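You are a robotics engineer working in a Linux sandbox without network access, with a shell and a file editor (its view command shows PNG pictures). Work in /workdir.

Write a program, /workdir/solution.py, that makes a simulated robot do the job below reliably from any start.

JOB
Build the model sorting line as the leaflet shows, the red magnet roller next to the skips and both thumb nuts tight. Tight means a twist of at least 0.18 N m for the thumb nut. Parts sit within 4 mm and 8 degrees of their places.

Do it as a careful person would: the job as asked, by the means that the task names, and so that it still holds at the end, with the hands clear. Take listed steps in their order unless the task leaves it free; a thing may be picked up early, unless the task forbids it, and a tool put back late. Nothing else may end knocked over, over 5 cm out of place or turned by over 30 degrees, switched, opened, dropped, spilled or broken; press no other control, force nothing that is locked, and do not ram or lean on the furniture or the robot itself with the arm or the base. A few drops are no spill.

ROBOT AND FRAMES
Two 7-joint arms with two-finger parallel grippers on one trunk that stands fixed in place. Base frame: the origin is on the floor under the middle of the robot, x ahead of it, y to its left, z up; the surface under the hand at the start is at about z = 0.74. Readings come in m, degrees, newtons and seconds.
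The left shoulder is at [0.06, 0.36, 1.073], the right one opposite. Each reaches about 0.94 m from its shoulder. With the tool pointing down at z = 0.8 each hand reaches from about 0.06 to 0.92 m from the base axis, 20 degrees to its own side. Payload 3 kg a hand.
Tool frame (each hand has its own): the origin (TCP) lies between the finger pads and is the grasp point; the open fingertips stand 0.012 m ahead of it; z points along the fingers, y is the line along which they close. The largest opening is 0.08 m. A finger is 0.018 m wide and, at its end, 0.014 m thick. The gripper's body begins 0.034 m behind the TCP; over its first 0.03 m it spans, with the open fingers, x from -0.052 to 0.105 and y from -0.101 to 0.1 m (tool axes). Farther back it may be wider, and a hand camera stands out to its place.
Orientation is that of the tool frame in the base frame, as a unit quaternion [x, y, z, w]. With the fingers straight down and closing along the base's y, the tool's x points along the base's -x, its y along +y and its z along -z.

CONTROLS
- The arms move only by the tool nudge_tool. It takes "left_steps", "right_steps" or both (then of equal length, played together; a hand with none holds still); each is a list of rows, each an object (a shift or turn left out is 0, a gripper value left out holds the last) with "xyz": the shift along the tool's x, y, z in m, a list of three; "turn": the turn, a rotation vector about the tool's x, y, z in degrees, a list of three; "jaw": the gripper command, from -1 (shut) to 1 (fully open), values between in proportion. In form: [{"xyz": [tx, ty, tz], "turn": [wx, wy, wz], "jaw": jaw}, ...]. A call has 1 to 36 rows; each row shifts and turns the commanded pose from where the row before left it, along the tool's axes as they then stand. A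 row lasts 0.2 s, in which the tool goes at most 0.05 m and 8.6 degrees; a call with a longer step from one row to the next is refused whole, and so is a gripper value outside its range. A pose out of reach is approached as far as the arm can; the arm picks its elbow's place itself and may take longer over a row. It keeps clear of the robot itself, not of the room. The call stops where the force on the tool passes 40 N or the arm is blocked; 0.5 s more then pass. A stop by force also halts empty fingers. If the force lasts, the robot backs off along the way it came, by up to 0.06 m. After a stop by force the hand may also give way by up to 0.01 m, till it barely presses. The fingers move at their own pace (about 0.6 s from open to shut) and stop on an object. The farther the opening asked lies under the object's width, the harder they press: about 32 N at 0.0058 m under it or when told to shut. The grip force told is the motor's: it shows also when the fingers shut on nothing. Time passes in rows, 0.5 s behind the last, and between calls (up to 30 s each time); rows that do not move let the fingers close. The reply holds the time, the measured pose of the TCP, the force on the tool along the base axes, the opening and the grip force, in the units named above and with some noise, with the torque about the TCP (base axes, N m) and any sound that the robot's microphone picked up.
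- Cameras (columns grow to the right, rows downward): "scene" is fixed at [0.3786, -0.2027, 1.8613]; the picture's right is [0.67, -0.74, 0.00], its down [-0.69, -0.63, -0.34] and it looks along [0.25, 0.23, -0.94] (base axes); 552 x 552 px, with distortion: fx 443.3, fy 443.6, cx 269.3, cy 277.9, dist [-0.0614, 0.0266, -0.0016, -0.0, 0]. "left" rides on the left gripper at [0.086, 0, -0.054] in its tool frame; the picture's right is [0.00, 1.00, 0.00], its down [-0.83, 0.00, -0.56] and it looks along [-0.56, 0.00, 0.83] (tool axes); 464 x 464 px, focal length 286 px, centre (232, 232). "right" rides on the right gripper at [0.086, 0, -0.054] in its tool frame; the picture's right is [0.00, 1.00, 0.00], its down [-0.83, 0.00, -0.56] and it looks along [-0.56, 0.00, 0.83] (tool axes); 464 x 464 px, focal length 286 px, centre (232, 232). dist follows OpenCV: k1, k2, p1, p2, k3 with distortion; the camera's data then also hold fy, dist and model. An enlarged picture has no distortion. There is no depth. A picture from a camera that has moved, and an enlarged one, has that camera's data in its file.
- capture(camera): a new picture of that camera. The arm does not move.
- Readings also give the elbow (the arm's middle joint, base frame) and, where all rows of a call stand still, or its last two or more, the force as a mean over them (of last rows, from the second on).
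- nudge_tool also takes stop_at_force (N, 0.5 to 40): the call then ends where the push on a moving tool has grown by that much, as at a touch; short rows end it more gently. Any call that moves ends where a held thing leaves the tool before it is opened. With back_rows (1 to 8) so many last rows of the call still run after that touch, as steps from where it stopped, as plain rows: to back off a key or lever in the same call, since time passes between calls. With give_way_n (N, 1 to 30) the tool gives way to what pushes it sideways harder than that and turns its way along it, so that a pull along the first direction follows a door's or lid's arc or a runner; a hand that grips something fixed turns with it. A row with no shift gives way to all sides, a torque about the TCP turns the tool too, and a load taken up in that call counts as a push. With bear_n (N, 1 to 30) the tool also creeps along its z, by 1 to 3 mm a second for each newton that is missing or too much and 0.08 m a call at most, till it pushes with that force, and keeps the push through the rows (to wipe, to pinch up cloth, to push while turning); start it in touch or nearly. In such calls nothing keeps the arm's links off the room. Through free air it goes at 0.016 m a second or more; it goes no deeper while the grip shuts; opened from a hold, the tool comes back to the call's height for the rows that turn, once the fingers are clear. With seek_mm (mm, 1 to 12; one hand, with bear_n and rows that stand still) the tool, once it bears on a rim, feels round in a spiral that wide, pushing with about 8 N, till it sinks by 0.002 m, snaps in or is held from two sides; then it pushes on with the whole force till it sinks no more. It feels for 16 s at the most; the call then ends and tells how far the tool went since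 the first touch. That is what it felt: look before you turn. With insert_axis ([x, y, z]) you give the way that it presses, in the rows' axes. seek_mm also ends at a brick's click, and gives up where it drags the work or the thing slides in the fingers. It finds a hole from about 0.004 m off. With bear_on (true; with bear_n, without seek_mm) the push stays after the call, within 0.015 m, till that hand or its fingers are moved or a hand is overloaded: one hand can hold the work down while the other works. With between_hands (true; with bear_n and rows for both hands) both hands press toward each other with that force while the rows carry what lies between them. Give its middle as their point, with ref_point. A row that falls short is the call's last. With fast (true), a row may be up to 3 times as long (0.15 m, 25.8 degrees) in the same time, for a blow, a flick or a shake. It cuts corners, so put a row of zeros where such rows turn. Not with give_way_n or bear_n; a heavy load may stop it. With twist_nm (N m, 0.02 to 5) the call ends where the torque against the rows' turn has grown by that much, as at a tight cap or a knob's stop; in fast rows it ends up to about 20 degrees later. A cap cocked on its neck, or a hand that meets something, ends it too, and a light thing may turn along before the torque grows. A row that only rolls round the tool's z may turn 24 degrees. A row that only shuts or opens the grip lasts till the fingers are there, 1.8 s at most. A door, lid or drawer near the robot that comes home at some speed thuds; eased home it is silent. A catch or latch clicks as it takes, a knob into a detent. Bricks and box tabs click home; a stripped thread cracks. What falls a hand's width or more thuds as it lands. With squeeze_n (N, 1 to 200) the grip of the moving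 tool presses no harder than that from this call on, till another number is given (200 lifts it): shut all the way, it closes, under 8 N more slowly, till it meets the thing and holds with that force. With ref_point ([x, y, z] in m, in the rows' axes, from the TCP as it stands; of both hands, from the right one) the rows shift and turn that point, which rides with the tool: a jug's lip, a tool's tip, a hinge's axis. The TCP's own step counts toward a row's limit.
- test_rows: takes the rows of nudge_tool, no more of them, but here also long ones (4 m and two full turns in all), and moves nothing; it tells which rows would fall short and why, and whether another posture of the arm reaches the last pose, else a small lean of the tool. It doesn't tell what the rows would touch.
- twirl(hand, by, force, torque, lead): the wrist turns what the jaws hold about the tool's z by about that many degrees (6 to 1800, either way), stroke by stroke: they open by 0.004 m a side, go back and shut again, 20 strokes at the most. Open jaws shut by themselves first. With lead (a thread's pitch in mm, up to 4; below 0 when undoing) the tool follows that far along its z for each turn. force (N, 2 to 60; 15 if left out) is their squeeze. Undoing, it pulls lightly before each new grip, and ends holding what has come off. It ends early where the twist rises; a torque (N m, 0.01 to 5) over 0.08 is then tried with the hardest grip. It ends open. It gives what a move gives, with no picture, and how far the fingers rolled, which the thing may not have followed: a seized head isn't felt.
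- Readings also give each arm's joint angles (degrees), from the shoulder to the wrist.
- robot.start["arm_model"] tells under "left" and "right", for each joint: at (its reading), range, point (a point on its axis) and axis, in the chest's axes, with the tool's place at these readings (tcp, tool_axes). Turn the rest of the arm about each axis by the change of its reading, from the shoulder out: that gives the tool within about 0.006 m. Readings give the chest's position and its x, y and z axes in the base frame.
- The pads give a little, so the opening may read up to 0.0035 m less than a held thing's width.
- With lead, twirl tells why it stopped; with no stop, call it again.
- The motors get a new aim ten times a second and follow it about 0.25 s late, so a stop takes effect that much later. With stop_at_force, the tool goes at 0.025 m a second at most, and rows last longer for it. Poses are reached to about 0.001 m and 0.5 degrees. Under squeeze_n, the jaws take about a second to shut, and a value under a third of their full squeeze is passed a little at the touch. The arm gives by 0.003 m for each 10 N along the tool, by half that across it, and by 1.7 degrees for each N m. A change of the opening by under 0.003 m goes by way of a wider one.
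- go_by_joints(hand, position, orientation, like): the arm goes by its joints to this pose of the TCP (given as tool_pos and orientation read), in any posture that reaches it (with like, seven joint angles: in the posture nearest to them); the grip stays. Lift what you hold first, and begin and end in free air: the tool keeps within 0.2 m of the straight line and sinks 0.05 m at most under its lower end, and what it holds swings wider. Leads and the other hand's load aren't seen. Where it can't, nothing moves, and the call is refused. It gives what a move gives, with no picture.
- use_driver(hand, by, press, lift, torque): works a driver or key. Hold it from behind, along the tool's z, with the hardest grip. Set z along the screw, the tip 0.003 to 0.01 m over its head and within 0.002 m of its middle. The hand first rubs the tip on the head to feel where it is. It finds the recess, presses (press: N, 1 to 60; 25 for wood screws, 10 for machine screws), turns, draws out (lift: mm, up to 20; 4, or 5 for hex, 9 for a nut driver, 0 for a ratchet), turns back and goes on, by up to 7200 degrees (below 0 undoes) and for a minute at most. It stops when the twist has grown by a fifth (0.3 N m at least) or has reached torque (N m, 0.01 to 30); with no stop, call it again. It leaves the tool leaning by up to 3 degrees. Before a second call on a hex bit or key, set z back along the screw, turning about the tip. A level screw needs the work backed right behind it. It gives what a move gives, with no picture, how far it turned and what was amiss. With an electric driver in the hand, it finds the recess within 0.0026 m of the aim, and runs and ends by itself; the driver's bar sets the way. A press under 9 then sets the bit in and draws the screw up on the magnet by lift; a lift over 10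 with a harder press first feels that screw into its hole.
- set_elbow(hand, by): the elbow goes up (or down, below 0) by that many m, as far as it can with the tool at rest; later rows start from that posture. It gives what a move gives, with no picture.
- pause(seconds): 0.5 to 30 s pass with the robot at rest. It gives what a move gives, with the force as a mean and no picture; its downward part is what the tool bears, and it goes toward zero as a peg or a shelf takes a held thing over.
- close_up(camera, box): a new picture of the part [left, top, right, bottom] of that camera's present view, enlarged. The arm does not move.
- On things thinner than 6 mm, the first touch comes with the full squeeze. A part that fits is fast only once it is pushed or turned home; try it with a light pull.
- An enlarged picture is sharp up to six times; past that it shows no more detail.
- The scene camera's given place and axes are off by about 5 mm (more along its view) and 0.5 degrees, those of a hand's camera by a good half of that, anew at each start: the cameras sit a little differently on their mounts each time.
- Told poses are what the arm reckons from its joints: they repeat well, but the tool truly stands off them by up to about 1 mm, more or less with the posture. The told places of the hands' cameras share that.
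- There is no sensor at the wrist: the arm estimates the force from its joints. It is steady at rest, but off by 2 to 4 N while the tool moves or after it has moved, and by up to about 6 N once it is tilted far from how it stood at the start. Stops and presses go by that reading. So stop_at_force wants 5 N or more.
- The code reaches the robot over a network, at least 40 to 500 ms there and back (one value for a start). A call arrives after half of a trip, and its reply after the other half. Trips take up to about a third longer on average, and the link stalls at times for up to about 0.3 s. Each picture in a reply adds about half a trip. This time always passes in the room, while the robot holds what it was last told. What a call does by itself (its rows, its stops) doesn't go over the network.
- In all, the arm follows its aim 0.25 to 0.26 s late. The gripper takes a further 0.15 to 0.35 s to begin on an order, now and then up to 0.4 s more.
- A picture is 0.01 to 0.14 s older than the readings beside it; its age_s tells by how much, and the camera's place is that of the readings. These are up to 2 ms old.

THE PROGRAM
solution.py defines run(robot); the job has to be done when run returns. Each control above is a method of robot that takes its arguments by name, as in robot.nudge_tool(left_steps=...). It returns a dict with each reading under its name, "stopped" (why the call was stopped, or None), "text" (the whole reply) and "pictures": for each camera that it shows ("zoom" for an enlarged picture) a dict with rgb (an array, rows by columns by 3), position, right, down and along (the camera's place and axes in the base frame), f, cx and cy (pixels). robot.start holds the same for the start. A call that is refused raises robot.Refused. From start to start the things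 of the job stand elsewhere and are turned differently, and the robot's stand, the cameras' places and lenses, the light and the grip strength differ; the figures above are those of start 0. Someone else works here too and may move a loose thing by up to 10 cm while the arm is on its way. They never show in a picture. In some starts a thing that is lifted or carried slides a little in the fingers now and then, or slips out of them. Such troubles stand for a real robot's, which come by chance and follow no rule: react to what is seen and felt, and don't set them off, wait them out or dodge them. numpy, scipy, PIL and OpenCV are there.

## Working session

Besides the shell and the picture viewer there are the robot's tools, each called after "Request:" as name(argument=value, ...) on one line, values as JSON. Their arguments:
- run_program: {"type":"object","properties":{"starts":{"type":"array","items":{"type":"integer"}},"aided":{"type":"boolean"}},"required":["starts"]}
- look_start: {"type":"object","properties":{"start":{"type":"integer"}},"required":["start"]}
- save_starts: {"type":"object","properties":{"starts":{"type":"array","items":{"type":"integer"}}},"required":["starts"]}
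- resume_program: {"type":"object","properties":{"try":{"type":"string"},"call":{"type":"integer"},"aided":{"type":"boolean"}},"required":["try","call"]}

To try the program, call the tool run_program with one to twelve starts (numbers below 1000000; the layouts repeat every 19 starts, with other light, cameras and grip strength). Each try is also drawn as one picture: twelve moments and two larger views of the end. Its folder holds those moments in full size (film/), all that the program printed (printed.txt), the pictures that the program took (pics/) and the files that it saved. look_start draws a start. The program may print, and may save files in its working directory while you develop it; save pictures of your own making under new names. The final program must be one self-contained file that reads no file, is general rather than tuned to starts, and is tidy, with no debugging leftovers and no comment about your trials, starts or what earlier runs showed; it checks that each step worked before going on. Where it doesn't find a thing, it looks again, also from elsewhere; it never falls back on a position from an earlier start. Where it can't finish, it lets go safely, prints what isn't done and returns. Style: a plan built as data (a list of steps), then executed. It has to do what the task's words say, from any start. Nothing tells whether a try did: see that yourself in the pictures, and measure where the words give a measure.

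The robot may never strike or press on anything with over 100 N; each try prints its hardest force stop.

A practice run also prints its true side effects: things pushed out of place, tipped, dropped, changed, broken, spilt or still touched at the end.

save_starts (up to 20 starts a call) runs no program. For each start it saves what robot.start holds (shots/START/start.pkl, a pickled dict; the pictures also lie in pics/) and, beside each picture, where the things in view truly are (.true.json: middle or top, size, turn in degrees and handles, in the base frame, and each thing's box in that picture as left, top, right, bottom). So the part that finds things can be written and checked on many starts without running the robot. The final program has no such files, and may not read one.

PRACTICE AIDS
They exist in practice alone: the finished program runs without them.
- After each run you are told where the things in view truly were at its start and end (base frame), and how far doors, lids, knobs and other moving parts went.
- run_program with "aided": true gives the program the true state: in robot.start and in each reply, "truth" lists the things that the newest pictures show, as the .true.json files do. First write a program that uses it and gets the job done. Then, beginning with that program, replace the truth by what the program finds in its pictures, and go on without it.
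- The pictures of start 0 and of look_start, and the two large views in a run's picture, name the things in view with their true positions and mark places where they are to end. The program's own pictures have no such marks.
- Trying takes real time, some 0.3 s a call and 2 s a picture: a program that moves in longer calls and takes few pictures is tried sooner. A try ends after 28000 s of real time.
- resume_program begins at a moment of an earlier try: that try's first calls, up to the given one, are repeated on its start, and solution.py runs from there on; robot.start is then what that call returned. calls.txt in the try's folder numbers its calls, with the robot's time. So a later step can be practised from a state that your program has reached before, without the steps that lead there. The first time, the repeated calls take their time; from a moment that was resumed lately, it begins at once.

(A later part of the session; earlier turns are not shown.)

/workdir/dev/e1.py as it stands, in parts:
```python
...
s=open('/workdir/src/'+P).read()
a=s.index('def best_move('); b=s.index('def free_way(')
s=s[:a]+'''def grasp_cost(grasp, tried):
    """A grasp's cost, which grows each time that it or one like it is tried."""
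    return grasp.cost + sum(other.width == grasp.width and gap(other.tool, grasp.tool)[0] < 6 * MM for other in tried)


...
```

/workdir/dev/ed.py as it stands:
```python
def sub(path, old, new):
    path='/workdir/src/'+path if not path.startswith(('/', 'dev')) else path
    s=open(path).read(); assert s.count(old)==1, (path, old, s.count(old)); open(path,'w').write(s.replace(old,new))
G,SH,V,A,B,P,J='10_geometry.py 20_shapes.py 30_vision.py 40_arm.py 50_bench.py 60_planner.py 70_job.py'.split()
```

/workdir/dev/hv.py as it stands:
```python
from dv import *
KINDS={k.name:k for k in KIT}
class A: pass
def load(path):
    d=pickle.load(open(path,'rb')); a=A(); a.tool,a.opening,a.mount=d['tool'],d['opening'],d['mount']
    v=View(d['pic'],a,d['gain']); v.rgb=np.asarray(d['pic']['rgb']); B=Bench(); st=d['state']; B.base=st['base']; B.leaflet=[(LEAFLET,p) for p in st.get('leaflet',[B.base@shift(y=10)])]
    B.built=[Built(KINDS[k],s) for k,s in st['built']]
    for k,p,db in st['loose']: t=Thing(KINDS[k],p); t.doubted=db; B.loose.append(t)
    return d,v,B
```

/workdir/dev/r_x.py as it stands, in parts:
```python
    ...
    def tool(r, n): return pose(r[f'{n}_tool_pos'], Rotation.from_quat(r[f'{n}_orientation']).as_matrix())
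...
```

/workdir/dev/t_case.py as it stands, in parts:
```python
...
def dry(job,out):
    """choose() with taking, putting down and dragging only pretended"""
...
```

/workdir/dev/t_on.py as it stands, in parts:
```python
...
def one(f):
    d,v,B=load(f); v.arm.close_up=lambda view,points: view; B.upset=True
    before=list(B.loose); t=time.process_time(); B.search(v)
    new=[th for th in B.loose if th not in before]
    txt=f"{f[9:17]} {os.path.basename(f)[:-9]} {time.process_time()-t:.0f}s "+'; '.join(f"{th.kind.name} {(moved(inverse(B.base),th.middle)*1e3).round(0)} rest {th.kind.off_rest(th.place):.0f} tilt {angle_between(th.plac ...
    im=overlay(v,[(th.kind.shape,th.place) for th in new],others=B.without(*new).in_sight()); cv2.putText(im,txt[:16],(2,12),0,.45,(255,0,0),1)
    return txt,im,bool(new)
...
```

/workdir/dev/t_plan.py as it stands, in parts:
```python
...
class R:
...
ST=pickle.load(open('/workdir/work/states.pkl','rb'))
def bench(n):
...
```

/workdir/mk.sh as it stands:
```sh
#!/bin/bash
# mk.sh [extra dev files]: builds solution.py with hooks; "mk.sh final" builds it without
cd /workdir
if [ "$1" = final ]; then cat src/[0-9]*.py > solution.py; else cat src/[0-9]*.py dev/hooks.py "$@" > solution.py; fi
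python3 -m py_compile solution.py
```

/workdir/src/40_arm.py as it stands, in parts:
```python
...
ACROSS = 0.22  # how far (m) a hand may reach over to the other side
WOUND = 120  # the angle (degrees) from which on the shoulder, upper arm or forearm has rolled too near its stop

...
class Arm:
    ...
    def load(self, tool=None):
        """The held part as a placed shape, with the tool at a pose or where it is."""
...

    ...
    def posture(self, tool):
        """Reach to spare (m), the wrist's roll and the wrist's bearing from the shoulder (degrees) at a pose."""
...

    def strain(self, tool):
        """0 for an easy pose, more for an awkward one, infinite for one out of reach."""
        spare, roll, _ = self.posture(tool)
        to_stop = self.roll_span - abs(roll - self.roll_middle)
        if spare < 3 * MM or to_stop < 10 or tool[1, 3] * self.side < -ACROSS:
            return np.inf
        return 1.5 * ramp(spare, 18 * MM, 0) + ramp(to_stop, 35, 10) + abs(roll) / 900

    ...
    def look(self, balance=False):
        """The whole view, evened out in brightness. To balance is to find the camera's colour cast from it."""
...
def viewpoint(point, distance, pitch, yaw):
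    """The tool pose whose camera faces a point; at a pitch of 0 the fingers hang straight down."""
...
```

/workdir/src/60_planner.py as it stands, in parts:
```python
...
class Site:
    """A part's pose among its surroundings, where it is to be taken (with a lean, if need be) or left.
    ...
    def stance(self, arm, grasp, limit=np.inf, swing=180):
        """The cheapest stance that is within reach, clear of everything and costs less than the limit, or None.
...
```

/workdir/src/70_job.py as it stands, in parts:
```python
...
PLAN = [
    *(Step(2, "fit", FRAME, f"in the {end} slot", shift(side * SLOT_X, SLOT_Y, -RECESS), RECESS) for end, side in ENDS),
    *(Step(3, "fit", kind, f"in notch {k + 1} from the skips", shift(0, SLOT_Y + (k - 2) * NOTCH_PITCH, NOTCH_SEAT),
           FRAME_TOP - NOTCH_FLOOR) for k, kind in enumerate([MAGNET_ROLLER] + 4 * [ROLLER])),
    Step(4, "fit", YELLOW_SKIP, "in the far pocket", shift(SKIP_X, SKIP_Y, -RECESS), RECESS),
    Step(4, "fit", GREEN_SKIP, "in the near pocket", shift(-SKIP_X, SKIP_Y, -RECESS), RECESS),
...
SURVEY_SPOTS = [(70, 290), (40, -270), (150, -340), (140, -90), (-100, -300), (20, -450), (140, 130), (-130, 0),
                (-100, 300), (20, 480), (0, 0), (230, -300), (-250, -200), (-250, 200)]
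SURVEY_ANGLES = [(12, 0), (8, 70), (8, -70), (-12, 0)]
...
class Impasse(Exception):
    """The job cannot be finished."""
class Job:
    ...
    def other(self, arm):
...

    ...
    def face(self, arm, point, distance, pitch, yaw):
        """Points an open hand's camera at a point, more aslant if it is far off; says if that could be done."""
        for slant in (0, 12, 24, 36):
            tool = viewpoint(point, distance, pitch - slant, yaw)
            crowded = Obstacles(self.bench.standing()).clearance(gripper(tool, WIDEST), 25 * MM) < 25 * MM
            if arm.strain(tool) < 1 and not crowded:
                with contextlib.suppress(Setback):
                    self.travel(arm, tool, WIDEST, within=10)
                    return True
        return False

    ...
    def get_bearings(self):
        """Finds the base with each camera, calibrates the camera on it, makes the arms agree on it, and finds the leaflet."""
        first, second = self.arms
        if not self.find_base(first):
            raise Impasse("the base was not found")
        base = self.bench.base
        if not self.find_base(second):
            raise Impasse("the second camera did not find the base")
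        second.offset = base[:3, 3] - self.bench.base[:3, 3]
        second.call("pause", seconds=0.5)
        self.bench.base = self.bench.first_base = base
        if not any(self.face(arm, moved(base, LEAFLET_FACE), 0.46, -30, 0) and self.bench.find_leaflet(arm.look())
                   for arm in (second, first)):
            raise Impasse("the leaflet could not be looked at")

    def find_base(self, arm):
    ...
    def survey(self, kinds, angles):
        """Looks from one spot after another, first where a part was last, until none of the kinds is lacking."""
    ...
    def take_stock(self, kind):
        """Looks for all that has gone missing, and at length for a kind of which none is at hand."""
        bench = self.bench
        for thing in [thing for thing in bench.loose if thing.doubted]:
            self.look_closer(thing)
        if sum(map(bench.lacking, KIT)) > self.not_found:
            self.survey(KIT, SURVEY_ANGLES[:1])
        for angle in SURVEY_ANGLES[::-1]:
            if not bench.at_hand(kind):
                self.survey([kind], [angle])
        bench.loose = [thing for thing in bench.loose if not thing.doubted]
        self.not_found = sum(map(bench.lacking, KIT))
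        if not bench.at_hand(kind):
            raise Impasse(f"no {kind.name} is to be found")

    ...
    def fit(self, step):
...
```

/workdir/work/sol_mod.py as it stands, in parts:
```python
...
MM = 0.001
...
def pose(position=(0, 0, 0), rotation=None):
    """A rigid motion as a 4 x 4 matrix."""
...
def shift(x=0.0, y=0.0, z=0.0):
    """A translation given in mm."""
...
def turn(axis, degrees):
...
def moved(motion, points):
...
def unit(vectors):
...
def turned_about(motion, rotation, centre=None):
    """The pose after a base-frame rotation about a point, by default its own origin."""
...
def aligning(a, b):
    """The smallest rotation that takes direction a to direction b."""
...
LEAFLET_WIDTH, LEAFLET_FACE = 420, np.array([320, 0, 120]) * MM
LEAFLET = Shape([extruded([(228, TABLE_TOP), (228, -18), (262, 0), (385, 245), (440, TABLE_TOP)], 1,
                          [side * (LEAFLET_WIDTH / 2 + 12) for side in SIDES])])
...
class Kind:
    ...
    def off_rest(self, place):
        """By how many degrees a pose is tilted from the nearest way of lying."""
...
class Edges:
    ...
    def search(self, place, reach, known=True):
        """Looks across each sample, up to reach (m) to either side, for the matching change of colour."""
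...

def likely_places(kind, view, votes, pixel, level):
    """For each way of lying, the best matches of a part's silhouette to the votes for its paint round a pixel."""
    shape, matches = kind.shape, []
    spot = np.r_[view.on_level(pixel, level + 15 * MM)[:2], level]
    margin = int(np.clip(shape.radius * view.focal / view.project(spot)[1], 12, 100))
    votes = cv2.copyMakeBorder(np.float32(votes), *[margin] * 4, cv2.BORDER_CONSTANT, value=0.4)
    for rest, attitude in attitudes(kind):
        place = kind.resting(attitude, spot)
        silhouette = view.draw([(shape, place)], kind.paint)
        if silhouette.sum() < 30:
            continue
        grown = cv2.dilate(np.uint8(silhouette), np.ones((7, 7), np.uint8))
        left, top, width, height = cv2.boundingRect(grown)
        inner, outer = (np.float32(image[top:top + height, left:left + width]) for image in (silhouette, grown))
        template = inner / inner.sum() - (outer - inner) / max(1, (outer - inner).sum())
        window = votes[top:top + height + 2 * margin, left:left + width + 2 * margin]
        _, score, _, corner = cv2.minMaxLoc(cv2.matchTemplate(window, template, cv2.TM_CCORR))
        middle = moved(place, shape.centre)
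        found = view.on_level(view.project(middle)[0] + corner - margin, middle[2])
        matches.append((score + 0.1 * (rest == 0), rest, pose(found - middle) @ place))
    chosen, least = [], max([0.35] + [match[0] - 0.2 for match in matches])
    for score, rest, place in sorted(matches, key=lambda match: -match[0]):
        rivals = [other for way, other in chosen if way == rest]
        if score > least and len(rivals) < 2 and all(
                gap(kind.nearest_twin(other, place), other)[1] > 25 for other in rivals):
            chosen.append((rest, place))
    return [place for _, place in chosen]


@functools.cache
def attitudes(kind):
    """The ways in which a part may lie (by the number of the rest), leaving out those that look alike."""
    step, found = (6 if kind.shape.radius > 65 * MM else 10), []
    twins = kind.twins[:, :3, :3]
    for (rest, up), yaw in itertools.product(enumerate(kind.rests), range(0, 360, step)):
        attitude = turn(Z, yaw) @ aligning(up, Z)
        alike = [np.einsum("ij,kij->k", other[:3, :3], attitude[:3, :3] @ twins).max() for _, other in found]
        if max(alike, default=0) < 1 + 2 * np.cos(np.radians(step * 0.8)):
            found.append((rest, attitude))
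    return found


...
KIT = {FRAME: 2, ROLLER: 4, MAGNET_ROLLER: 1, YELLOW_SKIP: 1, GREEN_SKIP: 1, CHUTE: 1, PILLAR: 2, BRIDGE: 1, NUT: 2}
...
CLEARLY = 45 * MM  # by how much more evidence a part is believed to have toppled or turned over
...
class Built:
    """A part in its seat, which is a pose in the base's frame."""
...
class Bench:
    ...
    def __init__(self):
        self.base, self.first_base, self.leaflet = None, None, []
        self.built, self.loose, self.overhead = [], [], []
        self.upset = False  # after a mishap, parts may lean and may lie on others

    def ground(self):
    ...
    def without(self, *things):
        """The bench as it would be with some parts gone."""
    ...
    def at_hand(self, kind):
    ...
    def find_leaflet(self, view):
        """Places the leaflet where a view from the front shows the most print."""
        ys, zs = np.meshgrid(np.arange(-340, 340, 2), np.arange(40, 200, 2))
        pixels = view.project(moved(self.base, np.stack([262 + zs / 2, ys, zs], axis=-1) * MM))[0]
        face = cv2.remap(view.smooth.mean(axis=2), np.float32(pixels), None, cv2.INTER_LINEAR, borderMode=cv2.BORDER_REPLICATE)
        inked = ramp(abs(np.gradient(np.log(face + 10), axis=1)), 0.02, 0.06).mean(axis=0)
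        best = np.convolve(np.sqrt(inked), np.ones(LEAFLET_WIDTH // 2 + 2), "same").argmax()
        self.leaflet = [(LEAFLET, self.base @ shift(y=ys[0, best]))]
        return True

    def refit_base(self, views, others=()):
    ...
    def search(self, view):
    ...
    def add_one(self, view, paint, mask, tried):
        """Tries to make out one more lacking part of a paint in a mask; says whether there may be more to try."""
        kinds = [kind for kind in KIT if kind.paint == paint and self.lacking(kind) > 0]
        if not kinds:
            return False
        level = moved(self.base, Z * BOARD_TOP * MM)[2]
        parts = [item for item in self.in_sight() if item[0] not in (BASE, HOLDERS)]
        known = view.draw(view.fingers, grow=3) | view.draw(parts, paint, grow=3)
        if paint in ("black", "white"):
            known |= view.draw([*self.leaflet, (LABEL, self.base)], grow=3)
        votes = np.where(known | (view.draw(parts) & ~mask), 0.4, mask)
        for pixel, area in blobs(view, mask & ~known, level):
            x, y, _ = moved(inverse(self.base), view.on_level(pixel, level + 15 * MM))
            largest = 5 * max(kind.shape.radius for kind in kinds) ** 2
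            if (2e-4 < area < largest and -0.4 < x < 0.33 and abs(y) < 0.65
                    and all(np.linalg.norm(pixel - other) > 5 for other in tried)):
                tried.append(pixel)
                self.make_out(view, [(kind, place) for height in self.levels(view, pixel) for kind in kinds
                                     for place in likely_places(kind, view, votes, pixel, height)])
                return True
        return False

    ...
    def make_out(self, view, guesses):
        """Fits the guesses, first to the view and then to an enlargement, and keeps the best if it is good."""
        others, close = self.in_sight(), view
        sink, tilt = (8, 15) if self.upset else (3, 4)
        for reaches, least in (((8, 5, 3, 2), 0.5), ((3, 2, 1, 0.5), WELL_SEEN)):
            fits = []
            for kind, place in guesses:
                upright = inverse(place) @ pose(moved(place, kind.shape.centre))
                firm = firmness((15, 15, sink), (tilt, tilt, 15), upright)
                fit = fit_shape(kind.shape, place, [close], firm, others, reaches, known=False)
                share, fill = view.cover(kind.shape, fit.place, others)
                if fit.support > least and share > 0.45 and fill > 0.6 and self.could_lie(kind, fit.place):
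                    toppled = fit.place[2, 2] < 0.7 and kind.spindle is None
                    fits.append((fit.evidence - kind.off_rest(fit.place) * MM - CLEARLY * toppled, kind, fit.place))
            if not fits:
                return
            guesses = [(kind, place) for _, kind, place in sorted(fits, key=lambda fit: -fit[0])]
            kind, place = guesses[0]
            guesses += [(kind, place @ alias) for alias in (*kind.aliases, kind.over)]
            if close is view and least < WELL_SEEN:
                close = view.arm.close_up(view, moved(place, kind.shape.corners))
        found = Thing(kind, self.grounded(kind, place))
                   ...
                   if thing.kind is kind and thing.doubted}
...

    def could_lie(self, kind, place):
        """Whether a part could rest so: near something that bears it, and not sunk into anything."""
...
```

View /workdir/work/a.png

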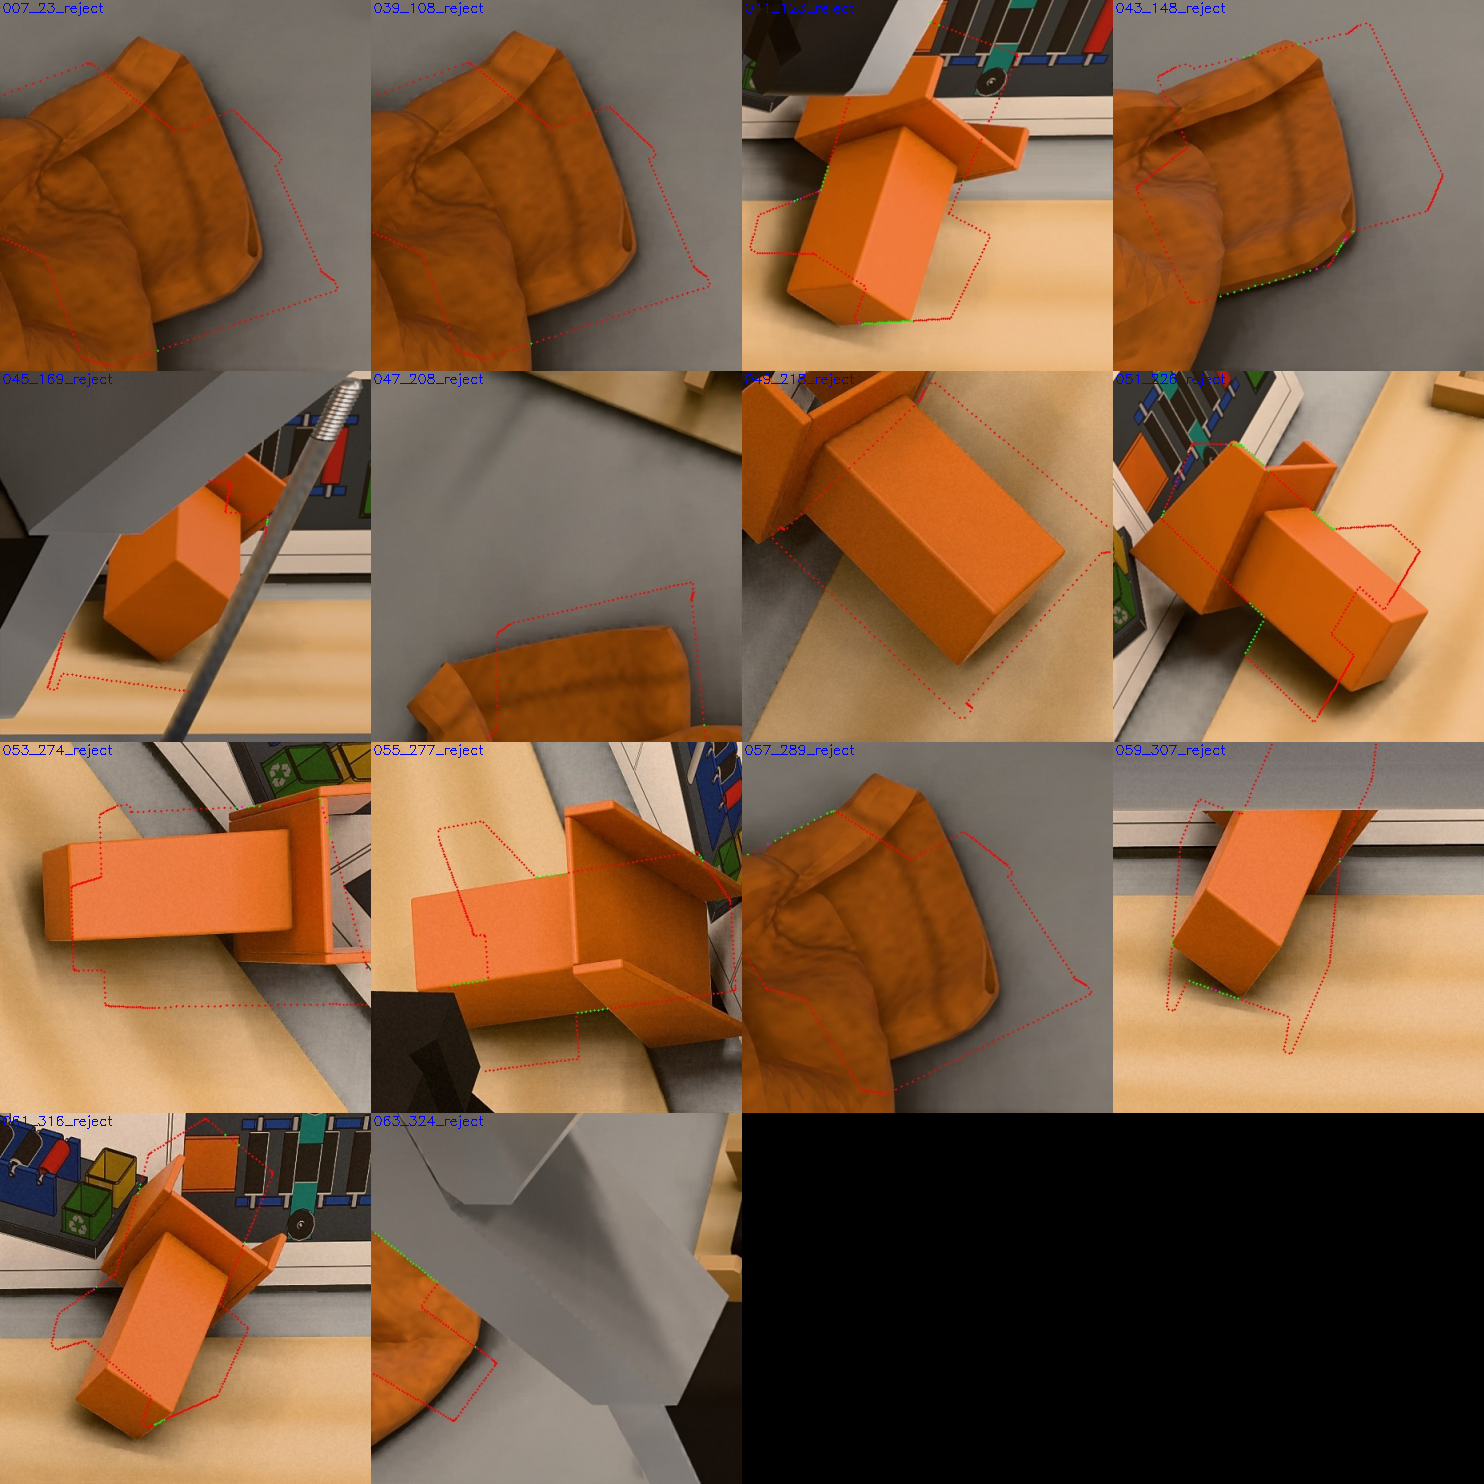

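```bash
cd /workdir; python3 - <<'E'
import sys; sys.path.insert(0,'dev')
from ed import *
sub(V,'def likely_places(kind, view, votes, pixel, level):','def likely_places(kind, view, votes, pixel, level, leaning=False):')
sub(V,'    for rest, attitude in attitudes(kind):','    for rest, attitude in attitudes(kind, leaning):')
sub(V,'''    return [place for _, place in chosen]
''','''    return [place for _, place in chosen[:12]]
''')
sub(V,'''def attitudes(kind):
    """The ways in which a part may lie (by the number of the rest), leaving out those that look alike."""
    step, found = (6 if kind.shape.radius > 65 * MM else 10), []
    twins = kind.twins[:, :3, :3]
    for (rest, up), yaw in itertools.product(enumerate(kind.rests), range(0, 360, step)):
        attitude = turn(Z, yaw) @ aligning(up, Z)
        alike = [np.einsum("ij,kij->k", other[:3, :3], attitude[:3, :3] @ twins).max() for _, other in found]
        if max(alike, default=0) < 1 + 2 * np.cos(np.radians(step * 0.8)):
            found.append((rest, attitude))
    return found
''','''def attitudes(kind, leaning):
    """The ways in which a part may lie or lean, numbered by what points up, leaving out those that look alike."""
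    step, found, ups = (6 if kind.shape.radius > 65 * MM else 10), [], list(kind.rests)
    twins = kind.twins[:, :3, :3]
    for up in itertools.product((1, 0, -1), repeat=3) if leaning else ():
        if any(up) and (twins @ unit(up) @ np.transpose(ups)).max() < np.cos(np.radians(22)):
            ups.append(unit(up))
    for (rest, up), yaw in itertools.product(enumerate(ups), range(0, 360, step)):
        attitude = turn(Z, yaw) @ aligning(up, Z)
        alike = [np.einsum("ij,kij->k", other[:3, :3], attitude[:3, :3] @ twins).max() for way, other in found if way == rest]
        if max(alike, default=0) < 1 + 2 * np.cos(np.radians(step * 0.8)):
            found.append((rest, attitude))
    return found
''')
sub(B,'''        self.upset = False  # after a mishap, parts may lean and may lie on others
''','''        self.upset = False  # after a mishap, parts may be tilted and may lie on others
        self.elusive = None  # the kind that was not found lying, and may lean on something in any way
''')
sub(B,'likely_places(kind, view, votes, pixel, height)])','likely_places(kind, view, votes, pixel, height, kind is self.elusive)])')
sub(J,'''            if not bench.at_hand(kind):
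                self.survey([kind], [angle])
''','''            if not bench.at_hand(kind):
                bench.elusive = kind
                self.survey([kind], [angle])
        bench.elusive = None
''')
E
sed -i 's/B.upset=True$/B.upset=True; B.elusive=KINDS.get(os.environ.get("EL"))/' dev/t_on.py
./mk.sh; export OMP_NUM_THREADS=1 OPENBLAS_NUM_THREADS=1; cd dev; python3 -c "
from dv import *
for k in KIT: print(k.name, len(attitudes(k,False)), len(attitudes(k,True)))
"; cd ..; time EL="feed chute" PYTHONPATH=dev python3 dev/t_on.py $(ls runs/033_start133/dbg/*scan.pkl | tail -13)
```

```text
side frame 90 780
black roller 18 55
red magnet roller 18 55
yellow skip 108 468
green skip 108 468
feed chute 216 936
pillar 19 55
camera bridge 120 780
thumb nut 78 114Traceback (most recent call last):
  File "/workdir/dev/t_on.py", line 2, in <module>
    from hv import *
  File "/workdir/dev/hv.py", line 1, in <module>
    from dv import *
  File "/workdir/dev/dv.py", line 3, in <module>
    import numpy as np,cv2
ModuleNotFoundError: No module named 'cv2'

real	0m0.131s
user	0m0.105s
sys	0m0.026s
```

```bash
cd /workdir; export OMP_NUM_THREADS=1 OPENBLAS_NUM_THREADS=1; time EL="feed chute" python3 dev/t_on.py $(ls runs/033_start133/dbg/*scan.pkl | tail -13)
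```

```text
start133 040_108 4s 
start133 042_123 4s feed chute [196. -36.  17.] rest 29 tilt 79
start133 044_148 3s feed chute [ 24. 489.  19.] rest 35 tilt 124
start133 046_169 5s 
start133 048_208 5s feed chute [ 44. 490.  34.] rest 4 tilt 4
start133 050_218 3s feed chute [199. -40.  10.] rest 36 tilt 77
start133 052_226 7s 
start133 054_274 3s feed chute [187. -41.  20.] rest 30 tilt 88
start133 056_277 3s feed chute [199. -28.  11.] rest 29 tilt 80
start133 058_289 3s 
start133 060_307 3s 
start133 062_316 3s 
start133 064_324 3s feed chute [-67. 485.  23.] rest 39 tilt 51
real	0m25.004s
user	0m47.374s
sys	0m0.893s
```

View /workdir/work/a.png

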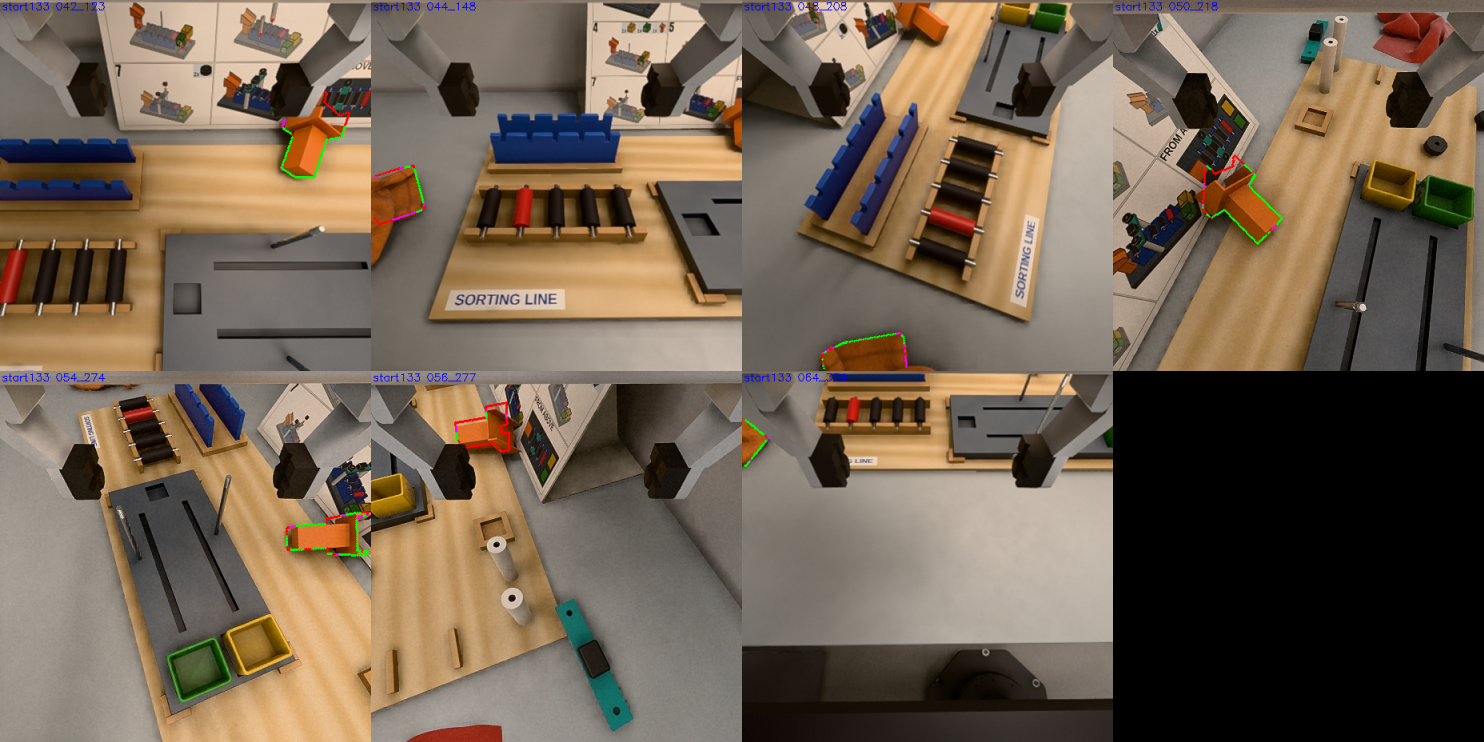

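```bash
cd /workdir; cat dev/t_case.py; cat dev/dv.py
```

```text
"""planning on saved states"""
from hv import *
from t_plan import R
import time
from multiprocessing import Pool
def job_of(f):
    d,v,B=load(f); n=int(f.split('start')[1].split('/')[0]); job=Job(R(n%19)); job.bench=B; B.first_base=B.base; B.upset=True
    v.arm.close_up=lambda view,points: view
    if 'scan' in f: B.search(v)
    B.loose=[t for t in B.loose if not t.doubted]
    built=[p.seat for p in B.built]
    job.todo=[s for s in PLAN if not any(gap(s.seat,b)[0]<1e-6 for b in built)]
    return job,B
def dry(job,out):
    """choose() with taking, putting down and dragging only pretended"""
    B=job.bench; st=job.todo[0]
    def take(m): B.loose.remove(m.thing); m.arm.held=Held(m.thing.kind,m.grasp); m.arm.tool0=m.arm.tool; m.arm.was=m.thing.place; out.append(f'take {m.thing.kind.name}')
    def put_down(arm,upright=False):
        s=spare_stance(B,arm,arm.held,[Z,arm.was[2,:3]],margin=1); B.loose.append(Thing(arm.held.kind,s.place)); arm.held=None; return True
    def drag(th):
        p=best_drag(job.arms,B,th); out.append(f'drag {p and (p[2]*1e3).round(0)}')
        if p: th.place=pose(p[2])@th.place
        return p is not None
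    job.take,job.put_down,job.drag,job.look_closer=take,put_down,drag,lambda t:None
    job.setbacks=['slip']
    for k in range(8):
        try: return job.choose(job.todo[0])
        except Setback as e: job.setbacks.append(str(e))
        except Impasse: return None
def one(f):
    job,B=job_of(f); out=[f+' '+job.todo[0].kind.name]; t=time.time(); m=dry(job,out)
    return ' | '.join(out)+' => '+(f"{m.arm.name} g{m.grasp.tool[:3,3]*1e3} z{m.grasp.tool[:3,2].round(1)} w{m.grasp.width*1e3:.0f} cost {m.cost:.1f}" if m else 'NONE')+f' {time.time()-t:.0f}s'
if __name__=='__main__':
    for t in Pool(2).imap(one,sys.argv[1:]): print(t,flush=True)
"""offline helpers"""
import glob,pickle,sys,os
import numpy as np,cv2
np.set_printoptions(precision=3,suppress=True,linewidth=200)
_src=''.join(open(f).read() for f in sorted(glob.glob('/workdir/src/[0-9]*.py')))
open('/workdir/work/sol_mod.py','w').write(_src)
sys.path.insert(0,'/workdir/work')
from sol_mod import *
import sol_mod as S
_a=np.radians(34.22)
NOM=pose((0.086,0,-0.0537),np.array([[0,1,0],[-np.cos(_a),0,-np.sin(_a)],[-np.sin(_a),0,np.cos(_a)]]).T)
class FakeArm:
    def __init__(s): s.mount=NOM.copy(); s.tool=np.eye(4); s.opening=0.08
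def told(p): return pose(p['position'],np.array([unit(p['right']),unit(p['down']),unit(p['along'])]).T)
def loadview(path,arm,h='right'):
    p=pickle.load(open(path+'.pkl','rb')); r=p.get('reply',{})
    if h+'_tool_pos' in r:
        arm.tool=pose(r[h+'_tool_pos'],Rotation.from_quat(r[h+'_orientation']).as_matrix()); arm.opening=r[h+'_opening']
    else: arm.tool=told(p)@inverse(NOM)
    return mkview(p,arm)
def mkview(p,arm,gain=1):
    v=View(p,arm,gain); v.rgb=np.asarray(p['rgb']); v.opening=arm.opening; return v
def overlay(view,items,scale=1,reach=0.7,others=()):
    im=cv2.resize(view.rgb[:,:,::-1],None,fx=scale,fy=scale,interpolation=cv2.INTER_CUBIC)
    for shape,place in items:
        e=Edges(shape,place,view,others)
        if not len(e.points): continue
        e.search(place,reach*MM); m=e.misses(place)
        px=view.project(moved(place,e.points))[0]
        for (u,v),t,mm,ps in zip(px,e.trust,m,e.pixel_size):
            c=(0,255,0) if t>0.3 and abs(mm)<ps+0.25*MM else ((0,0,255) if t<=0.3 else (255,0,255))
            cv2.circle(im,(int(round(((u+.5)*scale-.5)*4)),int(round(((v+.5)*scale-.5)*4))),4,c,-1,shift=2)
    return im[::-1,::-1].copy()
def montage(ims,cols,out='/workdir/work/a.png'):
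    ims=list(ims)
    while len(ims)%cols: ims.append(np.zeros_like(ims[0]))
    cv2.imwrite(out,np.vstack([np.hstack(ims[i:i+cols]) for i in range(0,len(ims),cols)]))
def tw(T):
    t=to_twist(T); return np.r_[t[:3]*1e3,np.degrees(t[3:])].round(2)
```

```bash
cd /workdir; export OMP_NUM_THREADS=1 OPENBLAS_NUM_THREADS=1; python3 - <<'E'
import sys; sys.path.insert(0,'dev')
from ed import *
sub(B,'''                if fit.support > least and share > 0.45 and fill > 0.6 and self.could_lie(kind, fit.place):
                    toppled = fit.place[2, 2] < 0.7 and kind.spindle is None
                    fits.append((fit.evidence - kind.off_rest(fit.place) * MM - CLEARLY * toppled, kind, fit.place))
''','''                lean, toppled = kind.off_rest(fit.place), fit.place[2, 2] < 0.7 and kind.spindle is None
                shown = share > (0.45 if lean < 25 else 0.65) and fill > 0.6
                if fit.support > least and shown and self.could_lie(kind, fit.place):
                    fits.append((fit.evidence - lean * MM - CLEARLY * toppled, kind, fit.place))
''')
sub('dev/t_case.py',"    if 'scan' in f: B.search(v)","    B.elusive=KINDS.get(os.environ.get('EL'))\n    if 'scan' in f: B.search(v)")
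sub('dev/t_case.py',"    return job,B","    if os.environ.get('EL'): job.todo=[s for s in job.todo if s.kind is B.elusive]\n    return job,B")
E
D=runs/033_start133/dbg; EL="feed chute" python3 dev/t_on.py $(ls $D/*scan.pkl | tail -13); EL="feed chute" python3 dev/t_case.py $D/042_123_scan.pkl $D/050_218_scan.pkl $D/054_274_scan.pkl
```

```text
start133 040_108 4s 
start133 042_123 4s feed chute [196. -36.  17.] rest 29 tilt 79
start133 044_148 3s feed chute [ 24. 489.  19.] rest 35 tilt 124
start133 046_169 6s 
start133 048_208 5s feed chute [ 44. 490.  34.] rest 4 tilt 4
start133 050_218 4s feed chute [199. -40.  10.] rest 36 tilt 77
start133 052_226 5s 
start133 054_274 4s feed chute [187. -41.  20.] rest 30 tilt 88
start133 056_277 4s feed chute [199. -28.  11.] rest 29 tilt 80
start133 058_289 3s 
start133 060_307 3s 
start133 062_316 4s 
start133 064_324 2s 
runs/033_start133/dbg/042_123_scan.pkl feed chute => right g[ 0.  4. 49.] z[ 0. -1.  0.] w30 cost 3.5 2s
runs/033_start133/dbg/050_218_scan.pkl feed chute => left g[ 0.  4. 34.] z[-0. -1.  0.] w30 cost 6.8 1s
runs/033_start133/dbg/054_274_scan.pkl feed chute => left g[-0.    -3.864 32.965] z[0.  1.  0.3] w30 cost 3.2 2s
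```

```bash
cd /workdir/dev; python3 - <<'E'
from dv import *
from t_plan import R
r=R(0); a=Arm(r,'right'); m=r.start['arm_model']['right']
print(a.stretch,a.tool_length,a.wrist_offset,a.shoulder, m['range'], m['at'])
P=np.array(m['point']); Ax=np.array(m['axis'])
for j4 in (140,150,160,165,170,174):
    T=turned_about(np.eye(4),turn(Ax[3],j4-m['at'][3]),P[3]); w=moved(T,P[4]); print(j4,np.linalg.norm(w-P[0]), a.stretch-np.linalg.norm(w-P[0]))
print(P)
base=pose((0.6,0.03,0.763))
for (p,y) in SURVEY_ANGLES:
    print(p,y,[ (s, round(Arm(r,'right' if s[1]<50 else 'left').posture(viewpoint(np.r_[moved(base,np.r_[s,0]*MM)[:2],0.763],0.3,p,y))[0],2)) for s in SURVEY_SPOTS])
job=Job(r)
print([a.posture(job.rest(a)) for a in job.arms])
E
```

```text
0.7193008678222341 0.207 0.08796544776217531 [ 0.06  -0.36   1.073] [[-164.0, 164.0], [-99.0, 99.0], [-164.0, 164.0], [6.0, 174.0], [-164.0, 164.0], [-33.0, 179.0], [-209.0, 119.0]] [24.6, 3.77, 4.88, 125.95, -0.41, 50.33, 29.7]
140 0.3995799447433287 0.31972092307890543
150 0.3468059635448221 0.372494904277412
160 0.29181674456688567 0.42748412325534846
165 0.26370421135025246 0.45559665647198166
170 0.23532756691952156 0.48397330090271257
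174 0.21253636332471387 0.5067645044975202
[[ 0.06  -0.36   0.   ]
 [ 0.06  -0.36   0.   ]
 [ 0.079 -0.351  0.315]
 [ 0.15  -0.311  0.31 ]
 [ 0.453 -0.139  0.128]
 [ 0.453 -0.139  0.128]
 [ 0.529 -0.095  0.021]]
12 0 [((70, 290), np.float64(0.18)), ((40, -270), np.float64(0.2)), ((150, -340), np.float64(0.1)), ((140, -90), np.float64(0.05)), ((-100, -300), np.float64(0.34)), ((20, -450), np.float64(0.23)), ((140, 130), np.float64(0.08)), ((-130, 0), np.float64(0.23)), ((-100, 300), np.float64(0.34)), ((20, 480), np.float64(0.21)), ((0, 0), np.float64(0.13)), ((230, -300), np.float64(0.02)), ((-250, -200), np.float64(0.43)), ((-250, 200), np.float64(0.46))]
8 70 [((70, 290), np.float64(0.19)), ((40, -270), np.float64(0.22)), ((150, -340), np.float64(0.12)), ((140, -90), np.float64(0.07)), ((-100, -300), np.float64(0.36)), ((20, -450), np.float64(0.24)), ((140, 130), np.float64(0.09)), ((-130, 0), np.float64(0.25)), ((-100, 300), np.float64(0.36)), ((20, 480), np.float64(0.23)), ((0, 0), np.float64(0.15)), ((230, -300), np.float64(0.04)), ((-250, -200), np.float64(0.46)), ((-250, 200), np.float64(0.47))]
8 -70 [((70, 290), np.float64(0.2)), ((40, -270), np.float64(0.21)), ((150, -340), np.float64(0.11)), ((140, -90), np.float64(0.05)), ((-100, -300), np.float64(0.35)), ((20, -450), np.float64(0.24)), ((140, 130), np.float64(0.1)), ((-130, 0), np.float64(0.22)), ((-100, 300), np.float64(0.36)), ((20, 480), np.float64(0.22)), ((0, 0), np.float64(0.13)), ((230, -300), np.float64(0.03)), ((-250, -200), np.float64(0.44)), ((-250, 200), np.float64(0.48))]
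-12 0 [((70, 290), np.float64(0.35)), ((40, -270), np.float64(0.37)), ((150, -340), np.float64(0.28)), ((140, -90), np.float64(0.21)), ((-100, -300), np.float64(0.51)), ((20, -450), np.float64(0.4)), ((140, 130), np.float64(0.25)), ((-130, 0), np.float64(0.34)), ((-100, 300), np.float64(0.52)), ((20, 480), np.float64(0.38)), ((0, 0), np.float64(0.26)), ((230, -300), np.float64(0.19)), ((-250, -200), np.float64(0.57)), ((-250, 200), np.float64(0.61))]
[(np.float64(0.3784203974992521), np.float64(-80.30886665982709), np.float64(-25.308866659827082)), (np.float64(0.37824009182199636), np.float64(-80.25888088129886), np.float64(25.258880881298854))]
```

```bash
cd /workdir; export OMP_NUM_THREADS=1 OPENBLAS_NUM_THREADS=1; python3 - <<'E'
import sys; sys.path.insert(0,'dev')
from ed import *
sub(A,'''        if spare < 3 * MM or to_stop < 10 or tool[1, 3] * self.side < -ACROSS:''','''        if not 3 * MM < spare < FOLDED or to_stop < 10 or tool[1, 3] * self.side < -ACROSS:''')
sub(A,'''WOUND = 120''','''FOLDED = 0.47  # the reach to spare (m) at which the elbow is bent as far as it goes
WOUND = 120''')
sub(J,'''more aslant if it is far off; says if that could be done."""
        for slant in (0, 12, 24, 36):''','''at another slant if the reach demands it; says if that could be done."""
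        for slant in (0, 12, 24, 36, -12, -24):''')
sub(B,'''        self.leaflet = [(LEAFLET, self.base @ shift(y=ys[0, best]))]
        return True
''','''        self.leaflet = [(LEAFLET, self.base @ shift(y=ys[0, best]))]
''')
sub(J,'''        if not any(self.face(arm, moved(base, LEAFLET_FACE), 0.46, -30, 0) and self.bench.find_leaflet(arm.look())
                   for arm in (second, first)):
            raise Impasse("the leaflet could not be looked at")
''','''        for arm in (second, first):
            if self.face(arm, moved(base, LEAFLET_FACE), 0.46, -30, 0):
                return self.bench.find_leaflet(arm.look())
        raise Impasse("the leaflet could not be looked at")
''')
E
cat dev/t_plan.py | head -50; cd dev; python3 - <<'E'
from dv import *
from t_plan import R
import json,glob
for n in range(19):
    r=R(n); job=Job(r)
    t=json.load(open(glob.glob(f'/workdir/shots/{n}/pics/*scene.true.json')[0]))
    t=t if isinstance(t,list) else t.get('things',t)
    b=[x for x in t if 'base' in x['name']][0]; c=np.array(b.get('middle',b.get('top')))
    print(n,c,[round(a.posture(viewpoint(c+LEAFLET_FACE+(0,0,0.008),0.46,-30,0))[0],2) for a in job.arms])
E
```

```text
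from hv import *
import glob,time
from multiprocessing import Pool
class R:
    def __init__(s,n): s.start=pickle.load(open(f'/workdir/shots/{n}/start.pkl','rb'))
ST=pickle.load(open('/workdir/work/states.pkl','rb'))
def bench(n):
    st=ST[n]; B=Bench(); B.base=B.first_base=st['base']; B.leaflet=[(LEAFLET,B.base@shift(y=210+{0:-185,1:-169,2:-202,3:-208,4:-158,5:-189,6:-194,7:-212,8:-285,10:-191,11:-187,12:-201,13:-219,14:-194,18:-222}.get(n,-200)))]; B.loose=[Thing(KINDS[k],p) for k,p,_ in st['loose']]; return B
def one(n):
    job=Job(R(n)); job.bench=B=bench(n); out=[]; t=time.time()
    for i,st in enumerate(PLAN[:15]):
        goal=Site(B,st.kind,B.base@st.seat); best=best_move(job.arms,B,B.at_hand(st.kind),B.base@st.seat,[])
        if best is None:
            thing=B.at_hand(st.kind)[0]; out.append(f'  {i} {st.kind.name} NONE at {thing.middle} up {thing.place[2,:3]} roundabout {(m:=job.roundabout(thing,B.base@st.seat)) and (m.arm.name,m.grasp.tool[:3,3],m.cost)}')
        else:
            arm,thing,g,_=best; take=Site(B,st.kind,thing.place,thing).stance(arm,g); leave=goal.stance(arm,g)
            if take.cost+leave.cost+g.cost>VERB:
                out.append(f'  {i} {st.kind.name} {arm.name} at {g.tool[:3,3]*1e3} z {g.tool[:3,2].round(1)} w{g.width*1e3:.0f} take {take.cost:.1f} tilt {angle_between(take.tool[:3,2],-Z):.0f} str {arm.strain(take.tool):.1f} o{take.opening*1e3:.0f} | leave {leave.cost:.1f} tilt {angle_between(leave.tool[:3,2],-Z):.0f} o{leave.opening*1e3:.0f}')
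        B.loose.remove(thing); B.built.append(Built(st.kind,st.seat))
    return f'layout {n} {time.time()-t:.0f}s\n'+'\n'.join(out)
VERB=float(os.environ.get('VERB',2.5))
if __name__=='__main__':
    for t in Pool(2).imap(one,list(map(int,sys.argv[1:])) or sorted(ST)): print(t,flush=True)Traceback (most recent call last):
  File "<stdin>", line 9, in <module>
TypeError: unsupported operand type(s) for +: 'NoneType' and 'float'
```

```bash
cd /workdir/dev; export OMP_NUM_THREADS=1 OPENBLAS_NUM_THREADS=1; python3 - <<'E'
from t_plan import *
for n in sorted(ST):
    job=Job(R(n)); B=bench(n)
    print(n,B.base[:3,3],[[round(float(a.posture(viewpoint(moved(B.base,LEAFLET_FACE),0.46,-30-s,0))[0]),2) for a in job.arms] for s in (0,)], [[bool(a.strain(viewpoint(moved(B.base,LEAFLET_FACE),0.46,-30,0))<1) for a in job.arms]])
E
VERB=4 python3 t_plan.py 2>&1 | cut -c1-200
```

```text
0 [0.6   0.033 0.763] [[0.19, 0.23]] [[True, True]]
1 [0.6   0.083 0.764] [[0.15, 0.25]] [[True, True]]
2 [ 0.65  -0.017  0.763] [[0.18, 0.16]] [[True, True]]
3 [0.6   0.033 0.764] [[0.19, 0.23]] [[True, True]]
4 [ 0.65  -0.016  0.763] [[0.18, 0.16]] [[True, True]]
5 [ 0.6   -0.017  0.764] [[0.22, 0.2]] [[True, True]]
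6 [ 0.6   -0.067  0.763] [[0.24, 0.16]] [[True, True]]
7 [0.6   0.033 0.763] [[0.19, 0.22]] [[True, True]]
8 [0.6   0.033 0.763] [[0.19, 0.23]] [[True, True]]
9 [0.65  0.033 0.763] [[0.15, 0.19]] [[True, True]]
10 [0.6   0.033 0.763] [[0.19, 0.23]] [[True, True]]
11 [ 0.7   -0.067  0.763] [[0.16, 0.09]] [[True, True]]
12 [0.6   0.082 0.763] [[0.15, 0.25]] [[True, True]]
13 [ 0.65  -0.067  0.763] [[0.2, 0.13]] [[True, True]]
14 [0.599 0.034 0.763] [[0.19, 0.23]] [[True, True]]
15 [0.599 0.083 0.763] [[0.15, 0.25]] [[True, True]]
16 [0.65  0.083 0.763] [[0.12, 0.21]] [[True, True]]
17 [ 0.65  -0.067  0.763] [[0.2, 0.13]] [[True, True]]
18 [ 0.6   -0.067  0.763] [[0.24, 0.16]] [[True, True]]
layout 0 11s

multiprocessing.pool.RemoteTraceback: 
"""
Traceback (most recent call last):
  File "/workdir/dev/t_plan.py", line 14, in one
    thing=B.at_hand(st.kind)[0]; out.append(f'  {i} {st.kind.name} NONE at {thing.middle} up {thing.place[2,:3]} roundabout {(m:=job.roundabout(thing,B.base@st.seat)) and (m.arm.name,m.grasp.tool[:3,3
                                                                                                                                 ^^^^^^^^^^^^^^
AttributeError: 'Job' object has no attribute 'roundabout'
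"""

The above exception was the direct cause of the following exception:

Traceback (most recent call last):
  File "/workdir/dev/t_plan.py", line 23, in <module>
    for t in Pool(2).imap(one,list(map(int,sys.argv[1:])) or sorted(ST)): print(t,flush=True)
             ~~~~~~~~~~~~^^^^^^^^^^^^^^^^^^^^^^^^^^^^^^^^^^^^^^^^^^^^^^^
AttributeError: 'Job' object has no attribute 'roundabout'
```

```bash
cd /workdir/dev; export OMP_NUM_THREADS=1 OPENBLAS_NUM_THREADS=1; sed -i 's/job.roundabout(thing,B.base@st.seat)/roundabout(job.arms,B,[thing],B.base@st.seat,[])/' t_plan.py; VERB=4 python3 t_plan.py 2>&1 | cut -c1-200
```

```text
layout 0 13s

layout 1 11s
  8 green skip NONE at [ 0.681 -0.135  0.769] up [ 0.013 -0.011  1.   ] roundabout ('right', array([0.001, 0.   , 0.036]), np.float64(0.5848349145394292))
layout 2 11s
  9 feed chute right at [21.31  -2.    73.625] z [ 0.4  0.  -0.9] w56 take 3.0 tilt 25 str 1.1 o76 | leave 2.5 tilt 25 o64
layout 3 10s

layout 4 16s

layout 5 12s

layout 6 14s

layout 7 15s

layout 8 16s
  7 yellow skip NONE at [ 0.659 -0.266  0.768] up [0.006 0.002 1.   ] roundabout ('right', array([0.   , 0.   , 0.036]), np.float64(0.2599855971686962))
layout 9 14s
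  9 feed chute NONE at [ 0.903 -0.262  0.79 ] up [0.001 0.003 1.   ] roundabout ('right', array([ 0.024, -0.002,  0.074]), np.float64(2.627275420596037))
layout 10 15s
  9 feed chute right at [21.31  -2.    73.625] z [ 0.4  0.  -0.9] w56 take 2.1 tilt 48 str 0.1 o76 | leave 1.4 tilt 25 o64
layout 11 19s

layout 12 10s
  12 camera bridge right at [ 0.     7.463 23.652] z [ 0.  -0.6 -0.8] w34 take 2.2 tilt 51 str 0.1 o54 | leave 1.7 tilt 38 o46
layout 13 18s

layout 14 13s

layout 15 10s

layout 16 10s

layout 17 18s

layout 18 19s
  7 yellow skip NONE at [ 0.68  -0.36   0.768] up [0.002 0.01  1.   ] roundabout None
```

```bash
cd /workdir/dev; export OMP_NUM_THREADS=1 OPENBLAS_NUM_THREADS=1; cat > t_dry.py <<'E'
from t_plan import *
from t_case import dry
def one(n):
    job=Job(R(n)); job.bench=B=bench(n); out=[]; t=time.time(); job.todo=list(PLAN[:15])
    while job.todo:
        o=[]; m=dry(job,o); st=job.todo[0]
        if m is None: out.append(f'{st.kind.name} IMPASSE {o}'); break
        direct=Site(B.without(m.thing),st.kind,B.base@st.seat,margin=1).stance(m.arm,m.grasp) if not m.grasp.makeshift else None
        if o or not direct or m.cost>4.5: out.append(f'{st.kind.name} {o} {"direct" if direct else "ROUND"} {m.cost:.1f}')
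        B.loose.remove(m.thing); B.built.append(Built(st.kind,st.seat)); job.todo.pop(0)
    return f'{n} {time.time()-t:.0f}s '+' | '.join(out)
if __name__=='__main__':
    for t in Pool(2).imap(one,list(map(int,sys.argv[1:])) or sorted(ST)): print(t,flush=True)
E
sed -i "s/job.setbacks=\['slip'\]/job.setbacks=[] if os.environ.get('NOM') else ['slip']/" t_case.py; NOM=1 python3 t_dry.py 1 2 8 9 10 12 18
```

```text
1 15s 
2 17s feed chute ['take pillar'] direct 5.0
8 16s 
9 19s feed chute [] ROUND 2.6
10 16s feed chute [] direct 5.6
12 11s camera bridge [] direct 5.1
18 20s yellow skip ['take pillar'] direct 1.1
```

```bash
cd /workdir; ./mk.sh dev/ho.py
```

```text
(no output)
```

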